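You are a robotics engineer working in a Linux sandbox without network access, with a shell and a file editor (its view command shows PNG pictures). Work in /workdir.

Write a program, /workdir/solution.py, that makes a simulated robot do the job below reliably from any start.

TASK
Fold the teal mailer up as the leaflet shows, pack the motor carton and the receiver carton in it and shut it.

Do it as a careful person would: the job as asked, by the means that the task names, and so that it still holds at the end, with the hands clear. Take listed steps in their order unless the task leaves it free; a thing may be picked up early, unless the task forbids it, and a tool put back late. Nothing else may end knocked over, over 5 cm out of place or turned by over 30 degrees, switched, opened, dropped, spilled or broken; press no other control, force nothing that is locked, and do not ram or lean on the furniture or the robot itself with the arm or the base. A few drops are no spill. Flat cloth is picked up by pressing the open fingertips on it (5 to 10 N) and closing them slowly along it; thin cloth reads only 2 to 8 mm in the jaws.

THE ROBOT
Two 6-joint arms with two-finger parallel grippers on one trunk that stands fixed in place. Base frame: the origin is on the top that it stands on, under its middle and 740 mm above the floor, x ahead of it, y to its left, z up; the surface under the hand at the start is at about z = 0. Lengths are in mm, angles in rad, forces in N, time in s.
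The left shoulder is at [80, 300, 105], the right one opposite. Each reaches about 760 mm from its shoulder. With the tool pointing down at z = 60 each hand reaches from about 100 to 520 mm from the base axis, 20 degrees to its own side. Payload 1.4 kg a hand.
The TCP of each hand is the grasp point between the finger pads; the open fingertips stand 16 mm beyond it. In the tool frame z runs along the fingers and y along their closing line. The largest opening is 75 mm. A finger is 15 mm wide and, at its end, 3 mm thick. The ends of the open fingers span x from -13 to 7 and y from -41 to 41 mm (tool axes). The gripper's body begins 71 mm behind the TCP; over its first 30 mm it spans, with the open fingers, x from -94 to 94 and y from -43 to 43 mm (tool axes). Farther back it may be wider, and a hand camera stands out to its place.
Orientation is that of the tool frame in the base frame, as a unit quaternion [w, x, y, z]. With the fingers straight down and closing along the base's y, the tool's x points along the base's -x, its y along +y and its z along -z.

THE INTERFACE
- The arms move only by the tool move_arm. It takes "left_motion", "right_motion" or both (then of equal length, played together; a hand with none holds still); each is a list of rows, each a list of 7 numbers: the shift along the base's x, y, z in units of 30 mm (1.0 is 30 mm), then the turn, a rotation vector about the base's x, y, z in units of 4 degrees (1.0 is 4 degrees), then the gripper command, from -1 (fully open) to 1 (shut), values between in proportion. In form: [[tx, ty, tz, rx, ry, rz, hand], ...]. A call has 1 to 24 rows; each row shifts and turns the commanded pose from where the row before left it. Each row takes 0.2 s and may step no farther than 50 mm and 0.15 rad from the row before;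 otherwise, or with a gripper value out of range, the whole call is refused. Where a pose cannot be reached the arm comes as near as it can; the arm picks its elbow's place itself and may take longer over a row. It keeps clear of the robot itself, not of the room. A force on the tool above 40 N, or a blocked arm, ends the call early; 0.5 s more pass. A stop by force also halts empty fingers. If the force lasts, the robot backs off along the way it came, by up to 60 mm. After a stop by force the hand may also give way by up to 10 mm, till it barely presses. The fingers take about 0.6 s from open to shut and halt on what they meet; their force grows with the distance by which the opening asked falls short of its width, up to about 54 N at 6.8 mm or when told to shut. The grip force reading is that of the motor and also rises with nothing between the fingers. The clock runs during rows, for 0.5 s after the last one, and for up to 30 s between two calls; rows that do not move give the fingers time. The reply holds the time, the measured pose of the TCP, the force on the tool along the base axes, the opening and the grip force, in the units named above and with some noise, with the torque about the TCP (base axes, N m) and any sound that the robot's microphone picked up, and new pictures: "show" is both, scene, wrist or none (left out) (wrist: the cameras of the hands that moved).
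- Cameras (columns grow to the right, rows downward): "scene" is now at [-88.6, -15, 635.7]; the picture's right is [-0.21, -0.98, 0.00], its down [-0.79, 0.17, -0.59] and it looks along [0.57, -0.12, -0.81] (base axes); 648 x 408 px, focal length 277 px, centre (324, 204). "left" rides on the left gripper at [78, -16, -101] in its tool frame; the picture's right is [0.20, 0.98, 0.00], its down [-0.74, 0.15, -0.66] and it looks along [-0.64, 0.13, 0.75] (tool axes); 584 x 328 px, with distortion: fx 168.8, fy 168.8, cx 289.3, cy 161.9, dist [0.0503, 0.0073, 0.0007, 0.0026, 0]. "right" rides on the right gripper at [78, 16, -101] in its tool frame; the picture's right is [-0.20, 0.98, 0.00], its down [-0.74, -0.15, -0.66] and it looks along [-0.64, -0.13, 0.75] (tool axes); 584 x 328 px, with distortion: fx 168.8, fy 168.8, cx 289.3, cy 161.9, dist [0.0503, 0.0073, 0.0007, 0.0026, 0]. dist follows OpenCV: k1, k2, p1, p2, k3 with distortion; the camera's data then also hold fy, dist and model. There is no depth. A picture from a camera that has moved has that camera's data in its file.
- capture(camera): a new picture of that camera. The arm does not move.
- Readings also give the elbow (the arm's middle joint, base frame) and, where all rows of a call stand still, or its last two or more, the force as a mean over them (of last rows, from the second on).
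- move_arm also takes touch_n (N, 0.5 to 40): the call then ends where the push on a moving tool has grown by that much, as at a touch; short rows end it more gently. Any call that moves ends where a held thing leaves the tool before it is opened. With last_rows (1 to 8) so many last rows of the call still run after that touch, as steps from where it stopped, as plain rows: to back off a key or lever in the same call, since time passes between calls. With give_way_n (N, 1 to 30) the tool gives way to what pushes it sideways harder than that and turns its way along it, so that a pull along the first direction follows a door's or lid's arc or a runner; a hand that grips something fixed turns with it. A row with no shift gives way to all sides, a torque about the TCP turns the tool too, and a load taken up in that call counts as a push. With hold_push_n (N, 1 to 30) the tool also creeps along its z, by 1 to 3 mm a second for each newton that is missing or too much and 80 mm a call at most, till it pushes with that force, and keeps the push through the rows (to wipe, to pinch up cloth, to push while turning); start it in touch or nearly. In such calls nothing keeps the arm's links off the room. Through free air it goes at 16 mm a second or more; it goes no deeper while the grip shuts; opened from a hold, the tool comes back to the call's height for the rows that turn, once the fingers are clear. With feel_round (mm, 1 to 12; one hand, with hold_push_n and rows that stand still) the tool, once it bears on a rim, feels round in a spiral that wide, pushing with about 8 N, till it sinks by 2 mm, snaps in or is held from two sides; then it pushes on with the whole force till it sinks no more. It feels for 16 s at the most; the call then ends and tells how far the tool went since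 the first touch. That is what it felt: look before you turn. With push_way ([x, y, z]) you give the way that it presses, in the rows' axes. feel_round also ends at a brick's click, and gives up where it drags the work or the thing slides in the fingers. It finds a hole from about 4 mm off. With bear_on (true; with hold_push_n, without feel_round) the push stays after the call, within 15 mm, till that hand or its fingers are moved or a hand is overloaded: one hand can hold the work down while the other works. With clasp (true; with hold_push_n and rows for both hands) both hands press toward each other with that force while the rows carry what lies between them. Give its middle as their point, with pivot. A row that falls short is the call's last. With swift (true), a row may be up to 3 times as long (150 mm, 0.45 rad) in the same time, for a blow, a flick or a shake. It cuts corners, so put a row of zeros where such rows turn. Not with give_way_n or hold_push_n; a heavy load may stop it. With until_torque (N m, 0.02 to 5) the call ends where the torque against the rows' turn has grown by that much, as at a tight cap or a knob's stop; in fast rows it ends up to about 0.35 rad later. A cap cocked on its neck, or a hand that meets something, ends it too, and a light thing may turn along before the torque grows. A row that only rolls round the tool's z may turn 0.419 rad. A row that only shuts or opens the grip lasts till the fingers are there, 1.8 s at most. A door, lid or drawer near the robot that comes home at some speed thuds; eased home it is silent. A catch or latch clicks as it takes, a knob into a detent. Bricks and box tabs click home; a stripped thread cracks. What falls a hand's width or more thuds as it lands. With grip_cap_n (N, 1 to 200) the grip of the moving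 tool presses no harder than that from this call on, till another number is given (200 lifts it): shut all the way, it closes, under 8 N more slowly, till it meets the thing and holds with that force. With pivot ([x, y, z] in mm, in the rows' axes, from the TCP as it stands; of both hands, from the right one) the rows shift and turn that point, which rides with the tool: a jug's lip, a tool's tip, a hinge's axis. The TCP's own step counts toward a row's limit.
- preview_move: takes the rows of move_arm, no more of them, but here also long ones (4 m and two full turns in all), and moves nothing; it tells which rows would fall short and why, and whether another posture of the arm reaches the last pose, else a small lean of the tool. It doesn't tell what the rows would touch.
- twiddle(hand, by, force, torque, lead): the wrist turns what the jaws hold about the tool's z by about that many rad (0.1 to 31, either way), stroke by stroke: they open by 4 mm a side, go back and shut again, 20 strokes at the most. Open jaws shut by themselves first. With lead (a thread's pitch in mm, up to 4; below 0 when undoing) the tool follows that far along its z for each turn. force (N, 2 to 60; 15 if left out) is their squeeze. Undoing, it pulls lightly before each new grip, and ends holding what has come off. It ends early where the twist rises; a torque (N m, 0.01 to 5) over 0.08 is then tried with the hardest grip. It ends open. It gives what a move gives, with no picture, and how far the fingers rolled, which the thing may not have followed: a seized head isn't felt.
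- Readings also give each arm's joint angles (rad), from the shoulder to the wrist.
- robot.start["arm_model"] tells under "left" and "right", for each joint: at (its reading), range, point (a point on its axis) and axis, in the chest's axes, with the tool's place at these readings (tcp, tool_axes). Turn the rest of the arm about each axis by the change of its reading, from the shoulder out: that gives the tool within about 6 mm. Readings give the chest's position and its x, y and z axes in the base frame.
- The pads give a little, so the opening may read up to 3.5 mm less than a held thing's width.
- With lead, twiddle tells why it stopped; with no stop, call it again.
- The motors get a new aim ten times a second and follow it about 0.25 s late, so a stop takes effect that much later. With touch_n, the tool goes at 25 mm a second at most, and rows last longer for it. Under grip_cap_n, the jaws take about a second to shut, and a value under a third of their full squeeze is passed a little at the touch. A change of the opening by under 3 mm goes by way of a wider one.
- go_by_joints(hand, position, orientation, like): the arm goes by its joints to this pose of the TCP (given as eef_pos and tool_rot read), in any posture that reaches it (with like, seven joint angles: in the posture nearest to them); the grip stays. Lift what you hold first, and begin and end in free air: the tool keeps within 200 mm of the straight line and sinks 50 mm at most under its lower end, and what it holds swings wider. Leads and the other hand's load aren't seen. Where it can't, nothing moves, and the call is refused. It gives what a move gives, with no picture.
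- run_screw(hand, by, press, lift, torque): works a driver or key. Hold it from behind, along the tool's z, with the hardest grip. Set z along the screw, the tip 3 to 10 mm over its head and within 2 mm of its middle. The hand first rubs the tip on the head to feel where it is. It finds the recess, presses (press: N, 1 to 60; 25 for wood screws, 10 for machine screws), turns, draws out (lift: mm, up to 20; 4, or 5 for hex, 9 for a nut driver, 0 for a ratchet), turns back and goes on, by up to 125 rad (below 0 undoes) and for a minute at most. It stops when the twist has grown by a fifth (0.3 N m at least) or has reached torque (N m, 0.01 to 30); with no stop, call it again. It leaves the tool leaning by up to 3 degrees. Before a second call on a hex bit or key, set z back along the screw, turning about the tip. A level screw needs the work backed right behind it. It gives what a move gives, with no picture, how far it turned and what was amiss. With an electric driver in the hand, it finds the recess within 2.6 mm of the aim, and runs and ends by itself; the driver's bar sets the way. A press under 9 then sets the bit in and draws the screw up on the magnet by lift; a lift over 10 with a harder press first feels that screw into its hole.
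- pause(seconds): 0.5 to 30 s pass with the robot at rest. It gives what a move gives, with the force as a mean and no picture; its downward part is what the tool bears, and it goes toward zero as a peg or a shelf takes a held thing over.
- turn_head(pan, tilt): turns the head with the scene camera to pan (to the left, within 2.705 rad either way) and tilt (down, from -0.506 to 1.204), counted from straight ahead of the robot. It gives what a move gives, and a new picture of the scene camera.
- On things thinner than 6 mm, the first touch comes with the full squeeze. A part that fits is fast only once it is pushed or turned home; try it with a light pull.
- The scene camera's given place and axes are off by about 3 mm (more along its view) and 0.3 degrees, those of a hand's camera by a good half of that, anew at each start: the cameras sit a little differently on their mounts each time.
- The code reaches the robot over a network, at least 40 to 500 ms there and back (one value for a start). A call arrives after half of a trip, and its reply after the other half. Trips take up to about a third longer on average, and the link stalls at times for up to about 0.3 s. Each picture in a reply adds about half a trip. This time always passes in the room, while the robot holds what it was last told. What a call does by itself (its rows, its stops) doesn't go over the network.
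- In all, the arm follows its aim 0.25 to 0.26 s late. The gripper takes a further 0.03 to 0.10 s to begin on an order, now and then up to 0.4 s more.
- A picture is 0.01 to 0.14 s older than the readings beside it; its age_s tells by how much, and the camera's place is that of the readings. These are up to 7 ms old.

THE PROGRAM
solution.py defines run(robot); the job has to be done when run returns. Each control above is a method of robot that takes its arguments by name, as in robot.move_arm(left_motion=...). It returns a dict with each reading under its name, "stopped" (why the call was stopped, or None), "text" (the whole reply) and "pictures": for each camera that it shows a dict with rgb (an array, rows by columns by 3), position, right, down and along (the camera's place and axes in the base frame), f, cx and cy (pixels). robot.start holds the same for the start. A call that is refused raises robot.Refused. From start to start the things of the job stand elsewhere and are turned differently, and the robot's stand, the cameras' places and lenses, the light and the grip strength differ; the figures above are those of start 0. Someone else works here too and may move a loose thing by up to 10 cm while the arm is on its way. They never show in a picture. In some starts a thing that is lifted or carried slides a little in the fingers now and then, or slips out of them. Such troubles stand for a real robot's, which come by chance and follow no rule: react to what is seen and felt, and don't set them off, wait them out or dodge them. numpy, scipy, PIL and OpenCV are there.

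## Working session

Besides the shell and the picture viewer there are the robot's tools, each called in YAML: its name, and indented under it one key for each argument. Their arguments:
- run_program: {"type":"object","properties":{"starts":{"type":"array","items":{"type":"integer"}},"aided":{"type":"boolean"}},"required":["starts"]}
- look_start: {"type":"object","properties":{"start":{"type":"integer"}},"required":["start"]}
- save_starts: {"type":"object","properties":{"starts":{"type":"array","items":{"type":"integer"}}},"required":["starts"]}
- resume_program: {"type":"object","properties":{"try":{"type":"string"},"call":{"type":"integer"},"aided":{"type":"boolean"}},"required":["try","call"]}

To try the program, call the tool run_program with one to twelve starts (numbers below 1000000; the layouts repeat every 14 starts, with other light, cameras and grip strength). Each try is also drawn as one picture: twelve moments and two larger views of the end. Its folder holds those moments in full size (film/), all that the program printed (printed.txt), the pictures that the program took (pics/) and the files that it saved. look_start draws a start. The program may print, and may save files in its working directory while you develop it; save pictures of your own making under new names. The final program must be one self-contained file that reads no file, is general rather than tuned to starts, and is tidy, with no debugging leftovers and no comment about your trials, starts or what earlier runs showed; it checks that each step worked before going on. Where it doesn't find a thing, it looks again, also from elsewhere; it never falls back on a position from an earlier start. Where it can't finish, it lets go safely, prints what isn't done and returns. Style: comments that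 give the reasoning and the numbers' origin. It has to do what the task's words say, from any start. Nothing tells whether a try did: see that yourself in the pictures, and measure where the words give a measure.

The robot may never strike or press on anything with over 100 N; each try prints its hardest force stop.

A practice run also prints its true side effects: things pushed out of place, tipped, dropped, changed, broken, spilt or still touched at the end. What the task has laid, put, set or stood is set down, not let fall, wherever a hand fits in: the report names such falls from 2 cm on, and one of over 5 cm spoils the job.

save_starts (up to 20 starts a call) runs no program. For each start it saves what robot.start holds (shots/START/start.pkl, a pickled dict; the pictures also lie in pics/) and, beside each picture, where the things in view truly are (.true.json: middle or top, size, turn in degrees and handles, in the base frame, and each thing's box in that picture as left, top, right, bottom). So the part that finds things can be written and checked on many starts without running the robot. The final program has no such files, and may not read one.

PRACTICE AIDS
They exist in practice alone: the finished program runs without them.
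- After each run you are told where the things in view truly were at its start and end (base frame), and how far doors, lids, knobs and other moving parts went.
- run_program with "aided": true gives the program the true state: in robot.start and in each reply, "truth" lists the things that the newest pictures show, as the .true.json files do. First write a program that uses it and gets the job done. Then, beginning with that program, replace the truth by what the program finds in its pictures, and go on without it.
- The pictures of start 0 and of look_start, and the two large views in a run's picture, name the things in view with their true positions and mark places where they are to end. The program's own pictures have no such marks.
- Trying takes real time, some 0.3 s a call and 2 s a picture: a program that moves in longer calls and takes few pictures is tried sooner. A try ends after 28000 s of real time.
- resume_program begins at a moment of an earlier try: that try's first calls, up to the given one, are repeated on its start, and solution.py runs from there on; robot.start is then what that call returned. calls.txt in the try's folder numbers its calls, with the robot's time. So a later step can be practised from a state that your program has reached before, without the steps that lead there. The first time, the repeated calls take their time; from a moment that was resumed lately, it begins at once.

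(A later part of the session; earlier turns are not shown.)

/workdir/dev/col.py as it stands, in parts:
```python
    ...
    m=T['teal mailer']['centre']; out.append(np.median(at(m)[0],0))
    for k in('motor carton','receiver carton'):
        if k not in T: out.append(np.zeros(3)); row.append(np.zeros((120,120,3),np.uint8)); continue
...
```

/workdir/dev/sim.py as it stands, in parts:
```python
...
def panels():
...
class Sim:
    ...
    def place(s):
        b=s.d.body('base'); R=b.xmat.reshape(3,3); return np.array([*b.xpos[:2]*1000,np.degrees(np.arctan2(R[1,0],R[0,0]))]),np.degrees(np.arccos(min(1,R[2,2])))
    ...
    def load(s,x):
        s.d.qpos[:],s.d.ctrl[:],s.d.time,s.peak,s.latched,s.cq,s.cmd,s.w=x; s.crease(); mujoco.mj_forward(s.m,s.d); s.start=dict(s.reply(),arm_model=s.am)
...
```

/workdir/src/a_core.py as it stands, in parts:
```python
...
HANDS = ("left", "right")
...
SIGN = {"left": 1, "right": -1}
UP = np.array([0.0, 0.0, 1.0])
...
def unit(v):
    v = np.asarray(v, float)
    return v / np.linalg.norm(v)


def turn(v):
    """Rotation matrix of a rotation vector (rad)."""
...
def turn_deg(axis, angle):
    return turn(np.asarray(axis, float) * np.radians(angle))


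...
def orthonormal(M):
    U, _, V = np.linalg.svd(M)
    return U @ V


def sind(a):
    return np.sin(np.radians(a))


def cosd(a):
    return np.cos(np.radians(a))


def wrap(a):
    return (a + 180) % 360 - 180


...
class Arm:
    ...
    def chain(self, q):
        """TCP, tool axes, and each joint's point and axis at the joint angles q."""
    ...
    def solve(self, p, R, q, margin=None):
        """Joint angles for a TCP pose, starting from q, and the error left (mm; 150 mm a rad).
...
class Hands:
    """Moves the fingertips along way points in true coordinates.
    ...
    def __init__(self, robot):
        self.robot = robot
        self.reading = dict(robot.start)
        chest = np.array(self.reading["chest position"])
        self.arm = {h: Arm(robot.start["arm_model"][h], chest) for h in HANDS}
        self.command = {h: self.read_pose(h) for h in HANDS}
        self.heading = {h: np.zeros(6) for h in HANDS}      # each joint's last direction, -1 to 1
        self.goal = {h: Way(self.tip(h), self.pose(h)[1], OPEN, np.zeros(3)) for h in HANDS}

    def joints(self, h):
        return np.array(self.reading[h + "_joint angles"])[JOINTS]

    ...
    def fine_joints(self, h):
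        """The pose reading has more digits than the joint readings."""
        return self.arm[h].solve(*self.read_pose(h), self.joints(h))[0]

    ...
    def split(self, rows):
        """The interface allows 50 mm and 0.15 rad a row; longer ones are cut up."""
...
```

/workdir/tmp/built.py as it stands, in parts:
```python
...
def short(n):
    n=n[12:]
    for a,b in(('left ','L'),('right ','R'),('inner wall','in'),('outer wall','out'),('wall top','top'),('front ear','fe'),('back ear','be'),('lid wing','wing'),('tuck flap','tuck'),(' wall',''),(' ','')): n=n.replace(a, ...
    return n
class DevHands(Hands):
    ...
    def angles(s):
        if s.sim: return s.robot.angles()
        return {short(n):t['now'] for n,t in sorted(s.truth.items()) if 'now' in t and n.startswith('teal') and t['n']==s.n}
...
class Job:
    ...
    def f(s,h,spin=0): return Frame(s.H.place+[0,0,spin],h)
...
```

View /workdir/tmp/m.png

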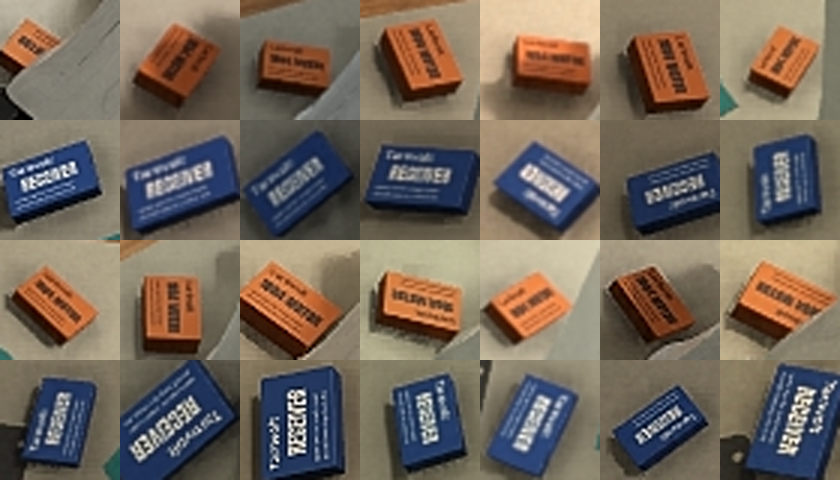

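```bash
cd /workdir/src; cat > b_sight.py <<'EOF'


# --------------------------------------------------------------------------- the things

# The blank as measured in rectified pictures, in the mailer's frame (u toward the lid, v to the
# side). Each panel: the panel it hangs on, a point of the crease, its axis, and the outline.
CARD = 3.0
PANELS = {
    "base": (None, (0, 0), None, [(49, 83), (-49, 83)]),
    "front": ("base", (-49, 0), (0, 1, 0), [(-49, 80), (-109.5, 80), (-109.5, 10.5), (-102, 7.4), (-99, 1)]),
    "back": ("base", (49, 0), (0, -1, 0), [(110, 80), (49, 80)]),
    "lid": ("back", (110, 0), (0, -1, 0), [(203.5, 72.5), (110, 72.5)]),
    "tuck": ("lid", (203.5, 0), (0, -1, 0),
             [(259, 42), (257.5, 51), (253.5, 58.5), (247, 64), (238, 67), (203.5, 67.3)]),
}
EAR = [(52, 79.7), (107.3, 79.7), (106.5, 100.5), (91.5, 124.3), (57, 124.3), (52.5, 120)]
SIDE_PANELS = {
    "front ear": ("front", (0, 79.7), (1, 0, 0), [(-u, v) for u, v in EAR[::-1]]),
    "back ear": ("back", (0, 79.7), (1, 0, 0), EAR),
    "outer": ("base", (0, 83.3), (1, 0, 0), [(-49.8, 83), (49.8, 83), (49.8, 144.3), (-49.8, 144.3)]),
    "top": ("outer", (0, 144.3), (1, 0, 0), [(-45.8, 144.3), (45.8, 144.3), (45.8, 151), (-45.8, 151)]),
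    "inner": ("top", (0, 151), (1, 0, 0), [(-45.8, 151), (45.8, 151), (42.8, 209.8), (-42.8, 209.8)]),
    "wing": ("lid", (0, 71.4), (1, 0, 0),
             [(113, 71.4), (197.5, 71.4), (179, 124), (154.3, 124), (146.6, 119.8), (132.6, 108.5),
              (125.3, 100.5), (118.6, 90.5), (115, 80.8)]),
}
CREASES = {name: (np.array([*point, CARD / 2]), np.array(axis))
           for name, (_, point, axis, _) in {**PANELS, **SIDE_PANELS}.items() if axis}


def fold(p, **angles):
    """Where a point of the flat blank gets to when its creases turn, the nearest crease first."""
    for name, angle in angles.items():
        point, axis = CREASES[name.replace("_", " ")]
        p = point + turn_deg(axis, angle) @ (p - point)
    return p


def spin(**angles):
    """How a panel is turned by those creases."""
    R = np.eye(3)
    for name, angle in angles.items():
        R = turn_deg(CREASES[name.replace("_", " ")][1], angle) @ R
    return R


class Solid:
    """A thing with flat faces of one colour. Faces run anticlockwise as seen from outside."""

    def __init__(self, name, faces, corners):
        self.name, self.faces = name, faces
        samples = []
        for k, face in enumerate(faces):
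            for i, j in zip(face, np.roll(face, -1)):
                count = max(1, int(np.linalg.norm(corners[i] - corners[j]) / 5))
                samples += [(k, i, j, (n + 0.5) / count) for n in range(count)]
        samples = np.array(samples)
        self.face, self.start, self.end = samples[:, :3].astype(int).T
        self.along = samples[:, 3:]

    def edge_points(self, corners, chosen):
        k = self.along[chosen]
        return corners[self.start[chosen]] * (1 - k) + corners[self.end[chosen]] * k


class Mailer(Solid):
    """Its state is x, y, yaw, pitch (tipped forward) and each crease's angle."""

    def __init__(self):
        self.panels = {}
        for name, (parent, point, axis, half) in PANELS.items():
            self.panels[name] = (parent, point, axis, half + [(u, -v) for u, v in half[::-1]])
        for side, s in SIGN.items():
            for name, (parent, point, axis, outline) in SIDE_PANELS.items():
                self.panels[f"{side} {name}"] = (f"{side} {parent}" if parent in SIDE_PANELS else parent,
                                                 (0, s * point[1]), (s, 0, 0), [(u, s * v) for u, v in outline[::s]])
        self.flat = {name: np.array([(u, v, z) for z in (CARD, 0) for u, v in panel[3]], float)
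                     for name, panel in self.panels.items()}
        faces, first = [], 0
        for corners in self.flat.values():
            n = len(corners) // 2
            faces += [first + np.arange(n), first + n + np.arange(n)[::-1]]
            first += 2 * n
        super().__init__("mailer", faces, np.vstack(list(self.flat.values())))

    def corners(self, state):
        tipped = turn_deg([0, -1, 0], state["pitch"])
        lift = 49 * abs(sind(state["pitch"]))
        placed = {"base": (turn_deg(UP, state["yaw"]) @ tipped, np.array([state["x"], state["y"], lift]))}
        for name, (parent, point, axis, _) in self.panels.items():
            if parent:
                (R, t), point = placed[parent], np.array([*point, CARD / 2])
                turned = R @ turn_deg(axis, state[name])
                placed[name] = (turned, t + (R - turned) @ point)
        return np.vstack([self.flat[name] @ R.T + t for name, (R, t) in placed.items()])


class Carton(Solid):
    """Its state is x, y, yaw (of its long side) and z (of its underside)."""

    def __init__(self, name, size):
        self.size = np.array(size, float)
        self.local = np.array([(x, y, z) for z in (1, 0) for x, y in ((.5, .5), (-.5, .5), (-.5, -.5), (.5, -.5))])
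        faces = [[0, 1, 2, 3]] + [[i, i + 4, (i + 1) % 4 + 4, (i + 1) % 4] for i in range(4)]
        super().__init__(name, [np.array(face) for face in faces], self.local * size)

    def corners(self, state):
        return (self.local * self.size) @ turn_deg(UP, state["yaw"]).T + [state["x"], state["y"], state["z"]]


def tint(name, rgb):
    """How strongly each pixel has a thing's colour: as a difference of channels, which mixes
    evenly across an edge, and as a share of the brightness, which holds in shadow. The share is
    scaled so that 1 lies about midway between the thing and the bench."""
    r, g, b = np.moveaxis(rgb, -1, 0)
    if name == "mailer":        # teal; neither the blue carton nor anything grass green
        strength = g - r - 1.5 * np.maximum(0, b - 1.1 * g) - 2 * np.maximum(0, 0.7 * g - b)
        return strength, strength / (g + r + 8) / 0.11
    if name == "receiver":      # blue
        return b - g, (b - g) / (b + g + 8) / 0.07
    strength = np.minimum(r - g, 1.6 * (g - b))      # orange; not the red tray
    return strength, strength / (r + g + 8) / 0.14


# --------------------------------------------------------------------------- the robot's shape

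def line(a, b, count=2):
    return np.linspace(a, b, count)


def body(arm, q, width):
    """The parts of an arm as measured in pictures: name -> (points, radius round them)."""
    p, R, points, axes = arm.chain(q)
    tool = lambda local: p + np.asarray(local, float) @ R.T
    side = np.sign(points[0][1])
    parts = {
        "column": (line(points[0] * [1, 1, 0] + [0, 0, 25], points[1] + [0, 0, 25], 4), 48),
        "upper arm": (line(points[1], points[2], 8), 35),
        "elbow": (points[2] + line(-20 * axes[2], 20 * axes[2]) + [0, 0, 20], 58),
        "forearm": (line(points[2] + [0, 0, 45], points[3], 8), 33),
        "wrist": (np.array([points[3] - 30 * axes[3], points[3] + 30 * axes[3],
                            points[4] + 45 * unit(points[4] - points[5])]), 38),
        "neck": (tool(line([-44, 0, -95], [-44, 0, -190], 4)), 31),
        "rail": (tool([(x, y, -74) for x in (-84, -40, 4) for y in (-36, 0, 36)]), 11),
        "stalk": (tool(line([-20, 0, -119], [85, -16 * side, -114], 5)), 8),
        "camera": (tool([[87, -17 * side, -111]]), 23),
    }
    for s in (1, -1):
        y = s * width / 2
        parts["finger", s] = (tool([(0, y, 12), (3, y + 8 * s, -62), (-84, y + 8 * s, -62), (-82, y + 8 * s, -46)]), 6)
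    return parts


# The head's post rises from a round foot at the origin and leans back.
POST = {"foot": (np.array([[0.0, 0, 20]]), 50), "post": (line([0, 0, 60], [-80, 0, 420], 12), 27)}


# --------------------------------------------------------------------------- seeing

class View:
    """A picture redrawn for an ideal camera in the same place. The scene picture is redrawn as
    looking straight down, 2 mm to the pixel on the bench, with x upward."""

    def __init__(self, name, picture, hands):
        self.name, self.centre = name, np.array(picture["position"], float)
        axes = orthonormal(np.column_stack([picture["right"], picture["down"], picture["along"]]))
        K = np.array([[picture["f"], 0, picture["cx"] - 0.5],
                      [0, picture.get("fy", picture["f"]), picture["cy"] - 0.5], [0, 0, 1]])
        if name == "scene":
            self.axes, self.f, self.size = np.array([[0, -1, 0], [-1, 0, 0], [0, 0, -1.0]]), self.centre[2] / 2, (540, 340)
            # From x = 600 back to -80, short of the leaflet's teal drawings, and y = 500 to -580.
            self.middle = (np.array([500, 600]) - self.centre[1::-1]) / 2
        else:
            self.axes, self.f, self.size, self.middle = axes, K[0, 0], picture["rgb"].shape[1::-1], K[:2, 2]
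            self.arm, self.q = hands.arm[name], hands.fine_joints(name)
        ideal = np.array([[self.f, 0, self.middle[0]], [0, self.f, self.middle[1]], [0, 0, 1]])
        maps = cv2.initUndistortRectifyMap(K, np.array(picture.get("dist", np.zeros(5)), float),
                                           self.axes.T @ axes, ideal, self.size, cv2.CV_32FC1)
        self.rgb = cv2.GaussianBlur(cv2.remap(picture["rgb"].astype(np.float32), *maps, cv2.INTER_LINEAR), (0, 0), 0.6)
        self.inside = cv2.erode(cv2.remap(np.ones(picture["rgb"].shape[:2], np.uint8), *maps, cv2.INTER_NEAREST),
                                np.ones((5, 5), np.uint8))
        self.joints = {h: (hands.arm[h], hands.fine_joints(h), hands.width(h)) for h in HANDS}

    def aim(self, state):
        """The camera's true place and axes for the joint offsets and mount errors in the state."""
        error = np.array([state[self.name, k] for k in range(6)])
        centre, axes = self.centre + self.axes @ error[:3], self.axes @ turn(np.radians(error[3:]))
        if self.name == "scene":
            return centre, axes
        (p, R), (true_p, true_R) = self.arm.pose(self.q), self.arm.pose(self.q + offsets(state, self.name))
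        return true_p + true_R @ R.T @ (centre - p), true_R @ R.T @ axes

    def pixels(self, seen):
        return self.middle + self.f * seen[:, :2] / np.maximum(seen[:, 2:], 1e-3)

    def prepare(self, solid, state, margin=5):
        """Finds the pixels of the solid's colour and those that the robot may hide."""
        self.pose = centre, axes = self.aim(state)
        self.strength, self.share = tint(solid.name, self.rgb)
        self.free = self.inside.copy()
        beyond = np.linalg.norm([state["x"], state["y"], 0] - centre) + 130
        ring = np.array([(cosd(a), sind(a)) for a in range(0, 360, 30)])
        parts = list(POST.values())
        for h, (arm, q, width) in self.joints.items():
            parts += [part for name, part in body(arm, q + offsets(state, h), width).items()
                      if h != self.name or name not in ("camera", "stalk")]
        for points, radius in parts:
            seen = (points - centre) @ axes
            seen = seen[(seen[:, 2] > 10) & (np.linalg.norm(seen, axis=1) < beyond + radius)]
            if len(seen):
                first = np.cross(seen, [0.01, 1, 0.0])
                across = [v / np.linalg.norm(v, axis=1)[:, None] for v in (first, np.cross(seen, first))]
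                rim = (seen[:, None] + (radius + margin) * ring @ np.stack(across, 1)).reshape(-1, 3)
                outline = np.clip(self.pixels(rim[rim[:, 2] > 5]), -3000, 3000).astype(np.int32)
                cv2.fillConvexPoly(self.free, cv2.convexHull(outline), 0)
        # What has the colour is not the robot, whatever the model says.
        coloured = self.share > 1
        self.vote = cv2.resize(np.where(coloured, 1, -1.0 * self.free).astype(np.float32), None, fx=0.5, fy=0.5,
                               interpolation=cv2.INTER_AREA)
        distance = np.linalg.norm([state["x"], state["y"], 30] - centre) if self.name != "scene" else centre[2]
        self.pixel_area = (2 * distance / self.f) ** 2

    def outline(self, solid, corners, pose, scale=1.0):
        """The solid's silhouette, and which faces look at the camera."""
        seen = (corners - pose[0]) @ pose[1]
        picture = np.zeros((int(self.size[1] * scale), int(self.size[0] * scale)), np.uint8)
        first = np.array([face[:3] for face in solid.faces])
        a, b, c = seen[first.T]
        facing = (np.cross(b - a, c - b) * a).sum(1) < 0
        for face, front in zip(solid.faces, facing):
            if front:
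                polygon = seen[face]
                if polygon[:, 2].min() < 15:
                    polygon = cut_off(polygon, 15)
                if len(polygon):
                    cv2.fillPoly(picture, [(((self.pixels(polygon) + 0.5) * scale - 0.5) * 16).astype(np.int32)], 1, shift=4)
        return picture, facing

    def agreement(self, solid, corners):
        """Area (mm2) of the silhouette that has the solid's colour, less that which has not."""
        return float((self.outline(solid, corners, self.pose, 0.5)[0] * self.vote).sum()) * self.pixel_area

    def edges(self, solid, corners, pose, reach):
        """Looks across the silhouette, up to `reach` pixels, for where the colour ends. Gives the
        edge samples that found it, the pixels found, and the normals."""
        silhouette, facing = self.outline(solid, corners, pose)
        chosen = np.flatnonzero(facing[solid.face])
        seen = (solid.edge_points(corners, chosen) - pose[0]) @ pose[1]
        run = (corners[solid.end[chosen]] - corners[solid.start[chosen]]) @ pose[1]
        at = self.pixels(seen)
        run = self.pixels(seen + run / np.linalg.norm(run, axis=1)[:, None]) - at
        normal = np.c_[-run[:, 1], run[:, 0]] / (np.linalg.norm(run, axis=1)[:, None] + 1e-9)
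        pick = lambda image, p: map_coordinates(image, [p[..., 1], p[..., 0]], order=1, output=float)
        keep = ((seen[:, 2] > 25) & (pick(silhouette, at + 2 * normal) < 0.3) & (pick(silhouette, at + 4 * normal) < 0.3)
                & (pick(silhouette, at - 2 * normal) > 0.7))
        chosen, at, normal = chosen[keep], at[keep], normal[keep]
        steps = np.arange(-reach - 3, reach + 3.1, 0.5)
        across = at[:, None] + normal[:, None] * steps[:, None]
        strength, share, free = (pick(image, across) for image in (self.strength, self.share, self.free))
        k = np.arange(6, len(steps) - 6)
        fall = strength[:, :-4] - strength[:, 4:]
        good = (share[:, k - 4] > 1.2) & (share[:, k + 5] < 0.8) & (free[:, k + 5] > 0.9) & (strength[:, k - 4] > 5)
        merit = np.where(good, fall[:, k - 2] / np.maximum(strength[:, k - 4], 5) * np.exp(-0.5 * (steps[k] / reach) ** 2), 0)
        rows = np.flatnonzero(merit.max(1, initial=0) > 0.2)
        best = k[merit[rows].argmax(1)] if len(rows) else rows
        # The middle of the fall in colour, to a fraction of a pixel.
        near = best[:, None] + np.arange(-3, 4)
        weight = np.maximum(fall[rows[:, None], near - 2], 0) ** 3
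        found = (weight * steps[near]).sum(1) / weight.sum(1)
        return chosen[rows], at[rows] + normal[rows] * found[:, None], normal[rows]


def cut_off(polygon, depth):
    """The part of a polygon that lies at least so far in front of the camera."""
    kept = []
    for a, b in zip(polygon, np.roll(polygon, -1, 0)):
        if a[2] >= depth:
            kept.append(a)
        if (a[2] >= depth) != (b[2] >= depth):
            kept.append(a + (b - a) * (depth - a[2]) / (b[2] - a[2]))
    return np.array(kept)


def offsets(state, hand):
    return np.radians([state[hand, "joint", k] for k in range(6)])


def scan(views, solid, state, choices):
    """The state with the one of the changes that agrees best with the pictures, and by how much
    (mm2) that beats the first of them."""
    merit = []
    for change in choices:
        corners = solid.corners({**state, **change})
        merit.append(sum(view.agreement(solid, corners) for view in views))
    return {**state, **choices[int(np.argmax(merit))]}, max(merit) - merit[0]


def search(view, solid, state, turns, reach):
    """Slides the silhouette over the scene picture, up to `reach` mm, at each of the turns."""
    pad, best = int(reach / 4), (-np.inf, state)
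    vote = np.pad(view.vote, pad)
    for angle in turns:
        turned = {**state, "yaw": wrap(state["yaw"] + angle)}
        silhouette = view.outline(solid, solid.corners(turned), view.pose, 0.5)[0].astype(np.float32)
        _, merit, _, (column, row) = cv2.minMaxLoc(cv2.matchTemplate(vote, silhouette, cv2.TM_CCORR))
        if merit > best[0]:
            best = merit, {**turned, "x": state["x"] - 4 * (row - pad), "y": state["y"] - 4 * (column - pad)}
    return best[1]


def polish(views, solid, state, doubt, reaches, prior=None):
    """Fits the entries of the state that `doubt` names (with their standard deviations about the
    prior) to the edges in the pictures. Gives the state, the standard deviations that are left,
    and for each view the number of edge samples that fit."""
    names, sd = list(doubt), np.array(list(doubt.values()), float)
    centre = np.array([(prior or state)[name] for name in names])
    x = (np.array([state[name] for name in names]) - centre) / sd
    at = lambda x: {**state, **dict(zip(names, centre + x * sd))}
    for reach in reaches:
        now = at(x)
        corners, poses = solid.corners(now), [view.aim(now) for view in views]
        found = [view.edges(solid, corners, pose, reach) for view, pose in zip(views, poses)]

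        def misses(x, changed=None):
            now = at(x)
            camera = changed[0] if isinstance(changed, tuple) else None
            moved = corners if camera else solid.corners(now)
            parts = []
            for view, pose, (chosen, pixels, normals) in zip(views, poses, found):
                pose = view.aim(now) if view.name == camera else pose
                seen = (solid.edge_points(moved, chosen) - pose[0]) @ pose[1]
                parts.append(((view.pixels(seen) - pixels) * normals).sum(1))
            return np.concatenate(parts)

        miss = misses(x)
        J = np.array([(misses(x + 0.01 * e, name) - miss) / 0.01 for name, e in zip(names, np.eye(len(x)))]).T
        # Neighbouring samples err alike, so each counts as if it were good to 1.5 pixels only.
        step, scale = np.zeros(len(x)), max(0.7, reach / 4)
        for _ in range(6):
            weight = 1 / (1 + ((miss + J @ step) / scale) ** 2) / max(1.5, scale) ** 2
            normal = J.T @ (J * weight[:, None]) + np.eye(len(x))
            step = np.linalg.solve(normal, -J.T @ (weight * miss) - x)
        x = x + step
    fits = np.split(np.abs(miss + J @ step) < 1.5, np.cumsum([len(f[0]) for f in found])[:-1])
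    return at(x), dict(zip(names, sd * np.sqrt(np.diag(np.linalg.inv(normal))))), [int(f.sum()) for f in fits]
EOF
cd ../dev; cat > vkit.py <<'EOF'
import pickle,json,glob,time,sys
np.set_printoptions(precision=1,suppress=True,linewidth=200)
class Fake:
    def __init__(s,start): s.start=start
def hands_of(r,am):
    r=dict(r); r['arm_model']=am; r.setdefault('chest position',[0,0,105.]); return Hands(Fake(r))
M=Mailer()
def blank_state():
    s=dict(x=200.,y=-60.,yaw=180.,pitch=0.,z=0.,**{n:0. for n in M.panels})
    s.update({(c,k):0. for c in('scene',)+HANDS for k in range(6)}); s.update({(h,'joint',k):0. for h in HANDS for k in range(6)}); return s
def draw(v,solid,st,sc=1,reach=3):
    im=np.clip(v.rgb[...,::-1]*np.where(v.free,1,0.6)[...,None],0,255).astype(np.uint8); im=cv2.resize(im,None,fx=sc,fy=sc,interpolation=cv2.INTER_CUBIC)
    C=solid.corners(st); pose=v.aim(st); sil=v.outline(solid,C,pose,sc)[0]
    cv2.drawContours(im,cv2.findContours(sil,cv2.RETR_LIST,cv2.CHAIN_APPROX_NONE)[0],-1,(0,255,255),1)
    for p in v.edges(solid,C,pose,reach)[1]: cv2.circle(im,tuple(np.round((p+.5)*sc-.5).astype(int)),1,(0,0,255),-1)
    return im
def sheet(ims,cols,out='/workdir/tmp/m.png'):
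    h=max(i.shape[0] for i in ims); w=max(i.shape[1] for i in ims); ims=[np.pad(i,((0,h-i.shape[0]),(0,w-i.shape[1]),(0,0))) for i in ims]; ims+=[ims[0]*0]*(-len(ims)%cols)
    cv2.imwrite(out,np.vstack([np.hstack(ims[i:i+cols]) for i in range(0,len(ims),cols)]))
def truth_of(n,cam='scene'):
    d=json.load(open(f'/workdir/shots/{n}/pics/000_{cam}.true.json')); d=d if isinstance(d,list) else d.get('things',d); return {t['name']:t for t in d}
EOF
cat > v.sh <<'EOF'
#!/bin/bash
cd /workdir/dev; f=$1; shift; cat ../src/a_core.py ../src/b_sight.py vkit.py $f > ../tmp/v_$f; python3 ../tmp/v_$f "$@"
EOF
chmod +x v.sh; cat > v1.py <<'EOF'
ims=[]
for n in range(14):
    s=pickle.load(open(f'/workdir/shots/{n}/start.pkl','rb')); H=hands_of(s,s['arm_model']); t0=time.time()
    v=View('scene',s['pictures']['scene'],H); st=blank_state(); v.prepare(M,st,12)
    st=search(v,M,st,range(0,360,6),200); st,sd,fits=polish([v],M,st,dict(x=50,y=50,yaw=20),(8,5,3,3))
    T=truth_of(n)['teal mailer']; print(n,np.array([st['x']-T['centre'][0],st['y']-T['centre'][1],wrap(st['yaw']-T['yaw']-90)]),np.array(list(sd.values())),fits,round(time.time()-t0,2))
    ims.append(draw(v,M,st))
sheet(ims[:6],3)
EOF
./v.sh v1.py
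```

```text
0 [6.4 8.6 0. ] [0.3 0.4 0.1] [216] 0.22
1 [2.3 1.3 0.3] [0.3 0.4 0.1] [241] 0.23
2 [0.9 3.6 0.4] [0.3 0.4 0.1] [193] 0.21
3 [ 5.7 -0.9  0.5] [0.4 0.4 0.1] [203] 0.2
4 [ 0.7 -4.6  0.5] [0.4 0.5 0.1] [174] 0.2
5 [-4.9 -8.5  0.4] [0.3 0.3 0.1] [222] 0.2
6 [ 4.7 -4.8 -0.2] [0.3 0.4 0.1] [262] 0.2
7 [ 1.5  3.3 -0.1] [0.3 0.4 0.1] [219] 0.2
8 [ 2.6  8.9 -0.2] [0.3 0.4 0.1] [220] 0.2
9 [ 0.9  4.6 -0.3] [0.3 0.3 0.1] [229] 0.21
10 [ 3.2 -1.6  0.2] [0.3 0.3 0.1] [252] 0.21
11 [-1.4  7.5  0.3] [0.3 0.3 0.1] [227] 0.21
12 [ 1.6  3.6 -0.3] [0.3 0.4 0.1] [211] 0.2
13 [-1.9 -7.3 -0. ] [0.3 0.3 0.1] [237] 0.26
```

View /workdir/tmp/m.png

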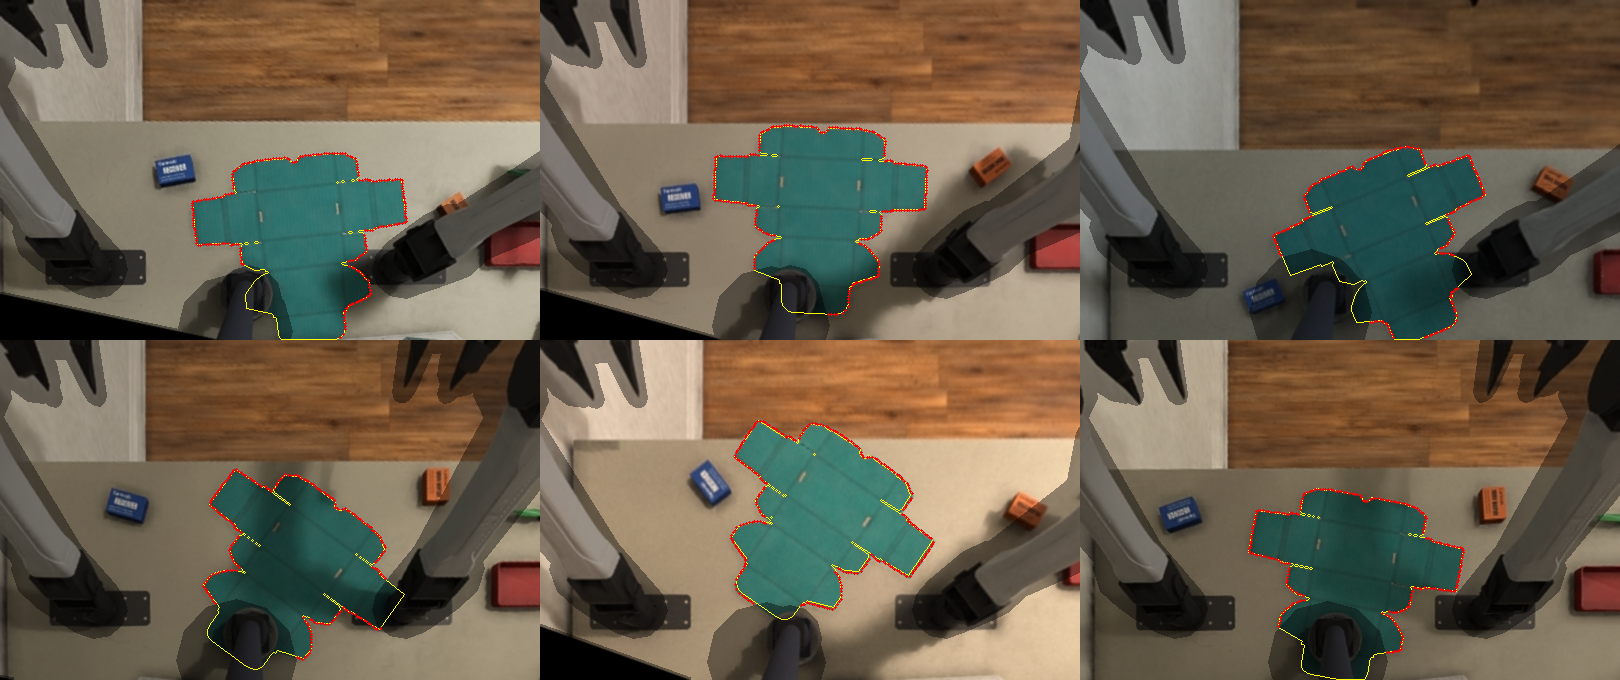

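```bash
cd /workdir; ls; ls src dev; wc -l src/* dev/*.py; cat src/a_core.py
```

```text
__pycache__
dev
pics
runs
shots
solution.py
src
start0
tmp
dev:
base.py
c1.py
c2.py
c3.py
clr.py
col.py
devkit.py
e1.py
e2.py
e3.py
e4.py
fake.py
flat.py
j1.py
kin.py
l.sh
m1.py
m2.py
m3.py
mk.sh
mont.py
ops.py
q1.py
rect.py
rs.py
sim.py
t.py
t1.py
v.sh
v1.py
vkit.py
x1.py

src:
a_core.py
b_sight.py
   312 src/a_core.py
   345 src/b_sight.py
   112 dev/base.py
    20 dev/c1.py
    19 dev/c2.py
    37 dev/c3.py
    29 dev/clr.py
    18 dev/col.py
    75 dev/devkit.py
    18 dev/e1.py
    24 dev/e2.py
    13 dev/e3.py
    17 dev/e4.py
    21 dev/fake.py
    62 dev/flat.py
    18 dev/j1.py
    41 dev/kin.py
     5 dev/m1.py
    16 dev/m2.py
    16 dev/m3.py
    12 dev/mont.py
   238 dev/ops.py
    13 dev/q1.py
    41 dev/rect.py
     6 dev/rs.py
   167 dev/sim.py
    17 dev/t.py
     6 dev/t1.py
     8 dev/v1.py
    21 dev/vkit.py
    32 dev/x1.py
  1779 total
import re

import cv2
import numpy as np
from scipy.ndimage import map_coordinates
from scipy.optimize import least_squares
from scipy.spatial.transform import Rotation

HANDS = ("left", "right")
OTHER = {"left": "right", "right": "left"}
SIGN = {"left": 1, "right": -1}
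UP = np.array([0.0, 0.0, 1.0])


class GiveUp(Exception):
    """A step could not be completed."""


class Setback(GiveUp):
    """One attempt at a step went wrong."""


# --------------------------------------------------------------------------- geometry

def unit(v):
    v = np.asarray(v, float)
    return v / np.linalg.norm(v)


def turn(v):
    """Rotation matrix of a rotation vector (rad)."""
    x, y, z = v
    a = np.sqrt(x * x + y * y + z * z)
    K = np.array([[0, -z, y], [z, 0, -x], [-y, x, 0]], float)
    if a < 1e-9:
        return np.eye(3) + K
    return np.eye(3) + np.sin(a) / a * K + (1 - np.cos(a)) / a ** 2 * K @ K


def turn_deg(axis, angle):
    return turn(np.asarray(axis, float) * np.radians(angle))


def turn_between(A, B):
    """Rotation vector that takes the axes A to the axes B."""
    return Rotation.from_matrix(B @ A.T).as_rotvec()


def shift_between(a, b):
    """Shift and turn from one pose (place, axes) to another."""
    return np.r_[b[0] - a[0], turn_between(a[1], b[1])]


def orthonormal(M):
    U, _, V = np.linalg.svd(M)
    return U @ V


def sind(a):
    return np.sin(np.radians(a))


def cosd(a):
    return np.cos(np.radians(a))


def wrap(a):
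    return (a + 180) % 360 - 180


def attitude(cam, roll=0, pitch=0):
    """Tool axes for a hand that points down.

    cam is the bearing of the hand's camera side (the tool's x, the straight side of the fingers).
    pitch leans the hand's top toward that side; roll then leans it toward the bearing cam - 90.
    The closing line stays in the upright plane square to cam.
    """
    down = np.diag([1.0, -1.0, -1.0])
    return turn_deg(UP, cam) @ turn_deg([1, 0, 0], roll) @ turn_deg([0, 1, 0], pitch) @ down


class Way:
    """A way point: the place midway between the fingertips, the tool's axes, the opening, and the
    force that the tips are to press with. What is None stays as it was."""

    def __init__(self, tip=None, R=None, width=None, force=None):
        self.tip = None if tip is None else np.asarray(tip, float)
        self.R = R
        self.width = width
        self.force = None if force is None else np.asarray(force, float)

    def after(self, last):
        pick = lambda a, b: b if a is None else a
        return Way(pick(self.tip, last.tip), pick(self.R, last.R),
                   pick(self.width, last.width), pick(self.force, last.force))


# --------------------------------------------------------------------------- arms

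TIP = 16.0                      # fingertips beyond the TCP
OPEN = 75.0
JOINTS = [0, 1, 3, 4, 5, 6]     # the third of the seven readings is a dummy
# Joint stiffness (N m/rad) and the lag that friction causes (rad), both from the difference
# between commanded and measured joint angles under known loads and in free motion.
STIFFNESS = np.array([80.0, 80.0, 80.0, 10.0, 10.0, 10.0])
FRICTION_LAG = np.radians([0.25, 0.6, 0.65, 0.65, 0.5, 0.3])


class Arm:
    """One arm's kinematics. The true joint angles are the readings plus `offset`."""

    def __init__(self, model, chest):
        self.at = np.array(model["at"])[JOINTS]
        self.limits = np.array(model["range"])[JOINTS]
        self.points = np.array(model["point"])[JOINTS] + chest
        self.axes = np.array([unit(a) for a in np.array(model["axis"])[JOINTS]])
        self.tcp = np.array(model["tcp"]) + chest
        self.R = orthonormal(np.array(model["tool_axes"]).T)
        self.offset = np.zeros(6)

    def chain(self, q):
        """TCP, tool axes, and each joint's point and axis at the joint angles q."""
        R, t = np.eye(3), np.zeros(3)
        points, axes = np.empty((6, 3)), np.empty((6, 3))
        for i in range(6):
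            points[i], axes[i] = R @ self.points[i] + t, R @ self.axes[i]
            R = R @ turn(self.axes[i] * (q[i] - self.at[i]))
            t = points[i] - R @ self.points[i]
        return R @ self.tcp + t, R @ self.R, points, axes

    def pose(self, q):
        return self.chain(q)[:2]

    def solve(self, p, R, q, margin=None):
        """Joint angles for a TCP pose, starting from q, and the error left (mm; 150 mm a rad).
        With a margin the readings stay that far within their limits; where a limit is in the way,
        the fingertips keep their place and the tool leans instead."""
        q = np.array(q, float)
        low, high = (-np.inf, np.inf) if margin is None else self.limits.T + self.offset + [[margin], [-margin]]
        for _ in range(50):
            now, R_now, points, axes = self.chain(q)
            tip = now + TIP * R_now[:, 2]
            error = np.r_[p + TIP * R[:, 2] - tip, 150 * turn_between(R_now, R)]
            J = np.vstack([np.cross(axes, tip - points).T, 150 * axes.T])
            step = np.linalg.solve(J.T @ J + 25 * np.eye(6), J.T @ error)
            blocked = ((q <= low) & (step < 0)) | ((q >= high) & (step > 0))
            if blocked.any():
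                weight = np.array([1, 1, 1, 0.15, 0.15, 0.15])
                J = J * weight[:, None] * ~blocked
                step = np.linalg.solve(J.T @ J + 25 * np.eye(6), J.T @ (error * weight))
            if np.abs(step).max() < 5e-5:
                break
            q = np.clip(q + step * min(1, 0.4 / np.abs(step).max()), low, high)
        return q, np.linalg.norm(error)

    def levers(self, q):
        """Joint torque (N m) for each newton at the fingertips: 6 x 3."""
        p, R, points, axes = self.chain(q)
        return np.cross(axes, p + TIP * R[:, 2] - points) / 1000


class Hands:
    """Moves the fingertips along way points in true coordinates.

    The joints are soft, so each row's command is the wanted posture plus what friction and the
    wanted contact force will take away from it.
    """

    def __init__(self, robot):
        self.robot = robot
        self.reading = dict(robot.start)
        chest = np.array(self.reading["chest position"])
        self.arm = {h: Arm(robot.start["arm_model"][h], chest) for h in HANDS}
        self.command = {h: self.read_pose(h) for h in HANDS}
        self.heading = {h: np.zeros(6) for h in HANDS}      # each joint's last direction, -1 to 1
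        self.goal = {h: Way(self.tip(h), self.pose(h)[1], OPEN, np.zeros(3)) for h in HANDS}

    def joints(self, h):
        return np.array(self.reading[h + "_joint angles"])[JOINTS]

    def read_pose(self, h):
        w, x, y, z = self.reading[h + "_tool_rot"]
        return np.array(self.reading[h + "_eef_pos"]), Rotation.from_quat([x, y, z, w]).as_matrix()

    def fine_joints(self, h):
        """The pose reading has more digits than the joint readings."""
        return self.arm[h].solve(*self.read_pose(h), self.joints(h))[0]

    def pose(self, h):
        return self.arm[h].pose(self.fine_joints(h) + self.arm[h].offset)

    def tip(self, h):
        p, R = self.pose(h)
        return p + TIP * R[:, 2]

    def width(self, h):
        return self.reading[h + "_width"]

    def force(self, h):
        """The force that the fingertips exert, from how far the joints lag behind their command."""
        arm, q = self.arm[h], self.fine_joints(h)
        lag = arm.solve(*self.command[h], q)[0] - q - self.heading[h] * FRICTION_LAG
        doubt = STIFFNESS * FRICTION_LAG
        return np.linalg.lstsq(arm.levers(q) / doubt[:, None], STIFFNESS * lag / doubt, rcond=None)[0]

    def take(self, reply):
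        self.reading.update(reply)
        return reply

    def plan(self, h, ways, step):
        """Cuts the way into rows. Each is (commanded pose, goal, joint headings)."""
        arm, last, heading = self.arm[h], self.goal[h], self.heading[h]
        q = arm.solve(last.tip - TIP * last.R[:, 2], last.R, self.joints(h) + arm.offset, 0.02)[0]
        rows = []
        for way in ways:
            way = way.after(last)
            spin = turn_between(last.R, way.R)
            count = int(np.ceil(max(1e-6, np.linalg.norm(way.tip - last.tip) / step,
                                    np.linalg.norm(spin) / min(0.115, 0.012 * step),
                                    np.linalg.norm(way.force - last.force) / 4)))
            for k in np.arange(1, count + 1) / count:
                goal = Way(last.tip + k * (way.tip - last.tip), turn(k * spin) @ last.R, way.width,
                           last.force + k * (way.force - last.force))
                before = q
                q, miss = arm.solve(goal.tip - TIP * goal.R[:, 2], goal.R, q, 0.02)
                if miss > 1:
                    self.out_of_reach(h, goal, miss, q)
                heading = np.clip(heading + (q - before) / np.radians(0.05), -1, 1)
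                aim = q - arm.offset + heading * FRICTION_LAG + arm.levers(q) @ goal.force / STIFFNESS
                aim = np.clip(aim, arm.limits[:, 0] + 0.003, arm.limits[:, 1] - 0.003)
                rows.append((arm.pose(aim), goal, heading))
            last = way
        return rows

    def out_of_reach(self, h, goal, miss, q):
        pass

    def go(self, moves, step=35, rest=0, **options):
        """moves maps each hand to a way point or a list of them; step is mm a row (0.2 s)."""
        plans = {h: self.plan(h, w if isinstance(w, list) else [w], step) for h, w in moves.items()}
        rows = [{h: plan[min(i, len(plan) - 1)] for h, plan in plans.items()}
                for i in range(max(map(len, plans.values())) + rest)]
        idle = {h: (self.command[h], self.goal[h], self.heading[h]) for h in HANDS if h not in moves}
        while rows:
            # A stop takes the pressure off a hand that only holds; it is put back with the next rows.
            restored = {h: row for h, row in idle.items() if self.command[h] is not row[0]}
            rows = self.split([{**restored, **row} for row in rows])
            rows = rows[self.send(rows[:24], options):]

    def split(self, rows):
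        """The interface allows 50 mm and 0.15 rad a row; longer ones are cut up."""
        short, last = [], dict(self.command)
        for row in rows:
            steps = {h: shift_between(last[h], row[h][0]) for h in row}
            parts = int(np.ceil(max(max(np.linalg.norm(s[:3]) / 49, np.linalg.norm(s[3:]) / 0.147, 1e-6)
                                    for s in steps.values())))
            for k in np.arange(1, parts + 1) / parts:
                short.append({h: ((last[h][0] + k * s[:3], turn(k * s[3:]) @ last[h][1]), *row[h][1:])
                              for h, s in steps.items()})
            last.update({h: row[h][0] for h in row})
        return short

    def send(self, rows, options):
        """Plays the rows in one call and tells how many of them ran."""
        motion = {}
        for h in rows[0]:
            poses = [self.command[h]] + [row[h][0] for row in rows]
            steps = [shift_between(a, b) for a, b in zip(poses, poses[1:])]
            motion[h + "_motion"] = [[*map(float, s[:3] / 30), *map(float, np.degrees(s[3:]) / 4),
                                      float(1 - 2 * row[h][1].width / OPEN)] for s, row in zip(steps, rows)]
        reply = self.take(self.robot.move_arm(**motion, **options))
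        stopped = re.search(r"stopped in row (\d+)", reply["text"])
        done = int(stopped.group(1)) if stopped else len(rows)
        for h in rows[0]:
            self.command[h], self.goal[h], self.heading[h] = rows[done - 1][h]
        if stopped or any("out of reach" in key for key in reply):
            # A stop sets the commanded poses of both hands to the measured ones.
            self.command = {h: self.read_pose(h) for h in HANDS}
            # Card between open fingers counts as held, and losing touch with it as a slip.
            if "left the tool" in reply["text"]:
                return done - 1
            for h in HANDS:
                self.heading[h] = np.zeros(6)
                self.goal[h] = Way(self.tip(h), self.pose(h)[1], self.goal[h].width, np.zeros(3))
            raise Setback(reply["stopped"] or "a pose was out of reach")
        return done


class Frame:
    """The mailer's frame as one hand sees it: origin under the middle of the base, u toward the
    lid, v toward that hand's own side, z up. Both hands can so share one description of a move."""

    def __init__(self, place, hand):
        self.origin = np.array([place[0], place[1], 0.0])
        self.yaw, self.sign = place[2], SIGN[hand]
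        self.axes = turn_deg(UP, self.yaw) @ np.diag([1.0, self.sign, 1.0])

    def point(self, p):
        return self.origin + self.axes @ np.asarray(p, float)

    def local(self, p):
        return self.axes.T @ (p - self.origin)

    def way(self, p, pose, width, force=(0, 0, 0), finger=None):
        """pose is (cam, roll, pitch) or the tool's axes. With finger, p is the tip of the finger
        that lies toward that direction."""
        R = attitude(*pose) if len(np.shape(pose)) == 1 else pose
        R = self.axes @ R @ np.diag([1.0, self.sign, 1.0])
        tip = self.point(p)
        if finger is not None:
            tip = tip - np.sign(R[:, 1] @ self.axes @ finger) * width / 2 * R[:, 1]
        return Way(tip, R, width, self.axes @ np.asarray(force, float))
```

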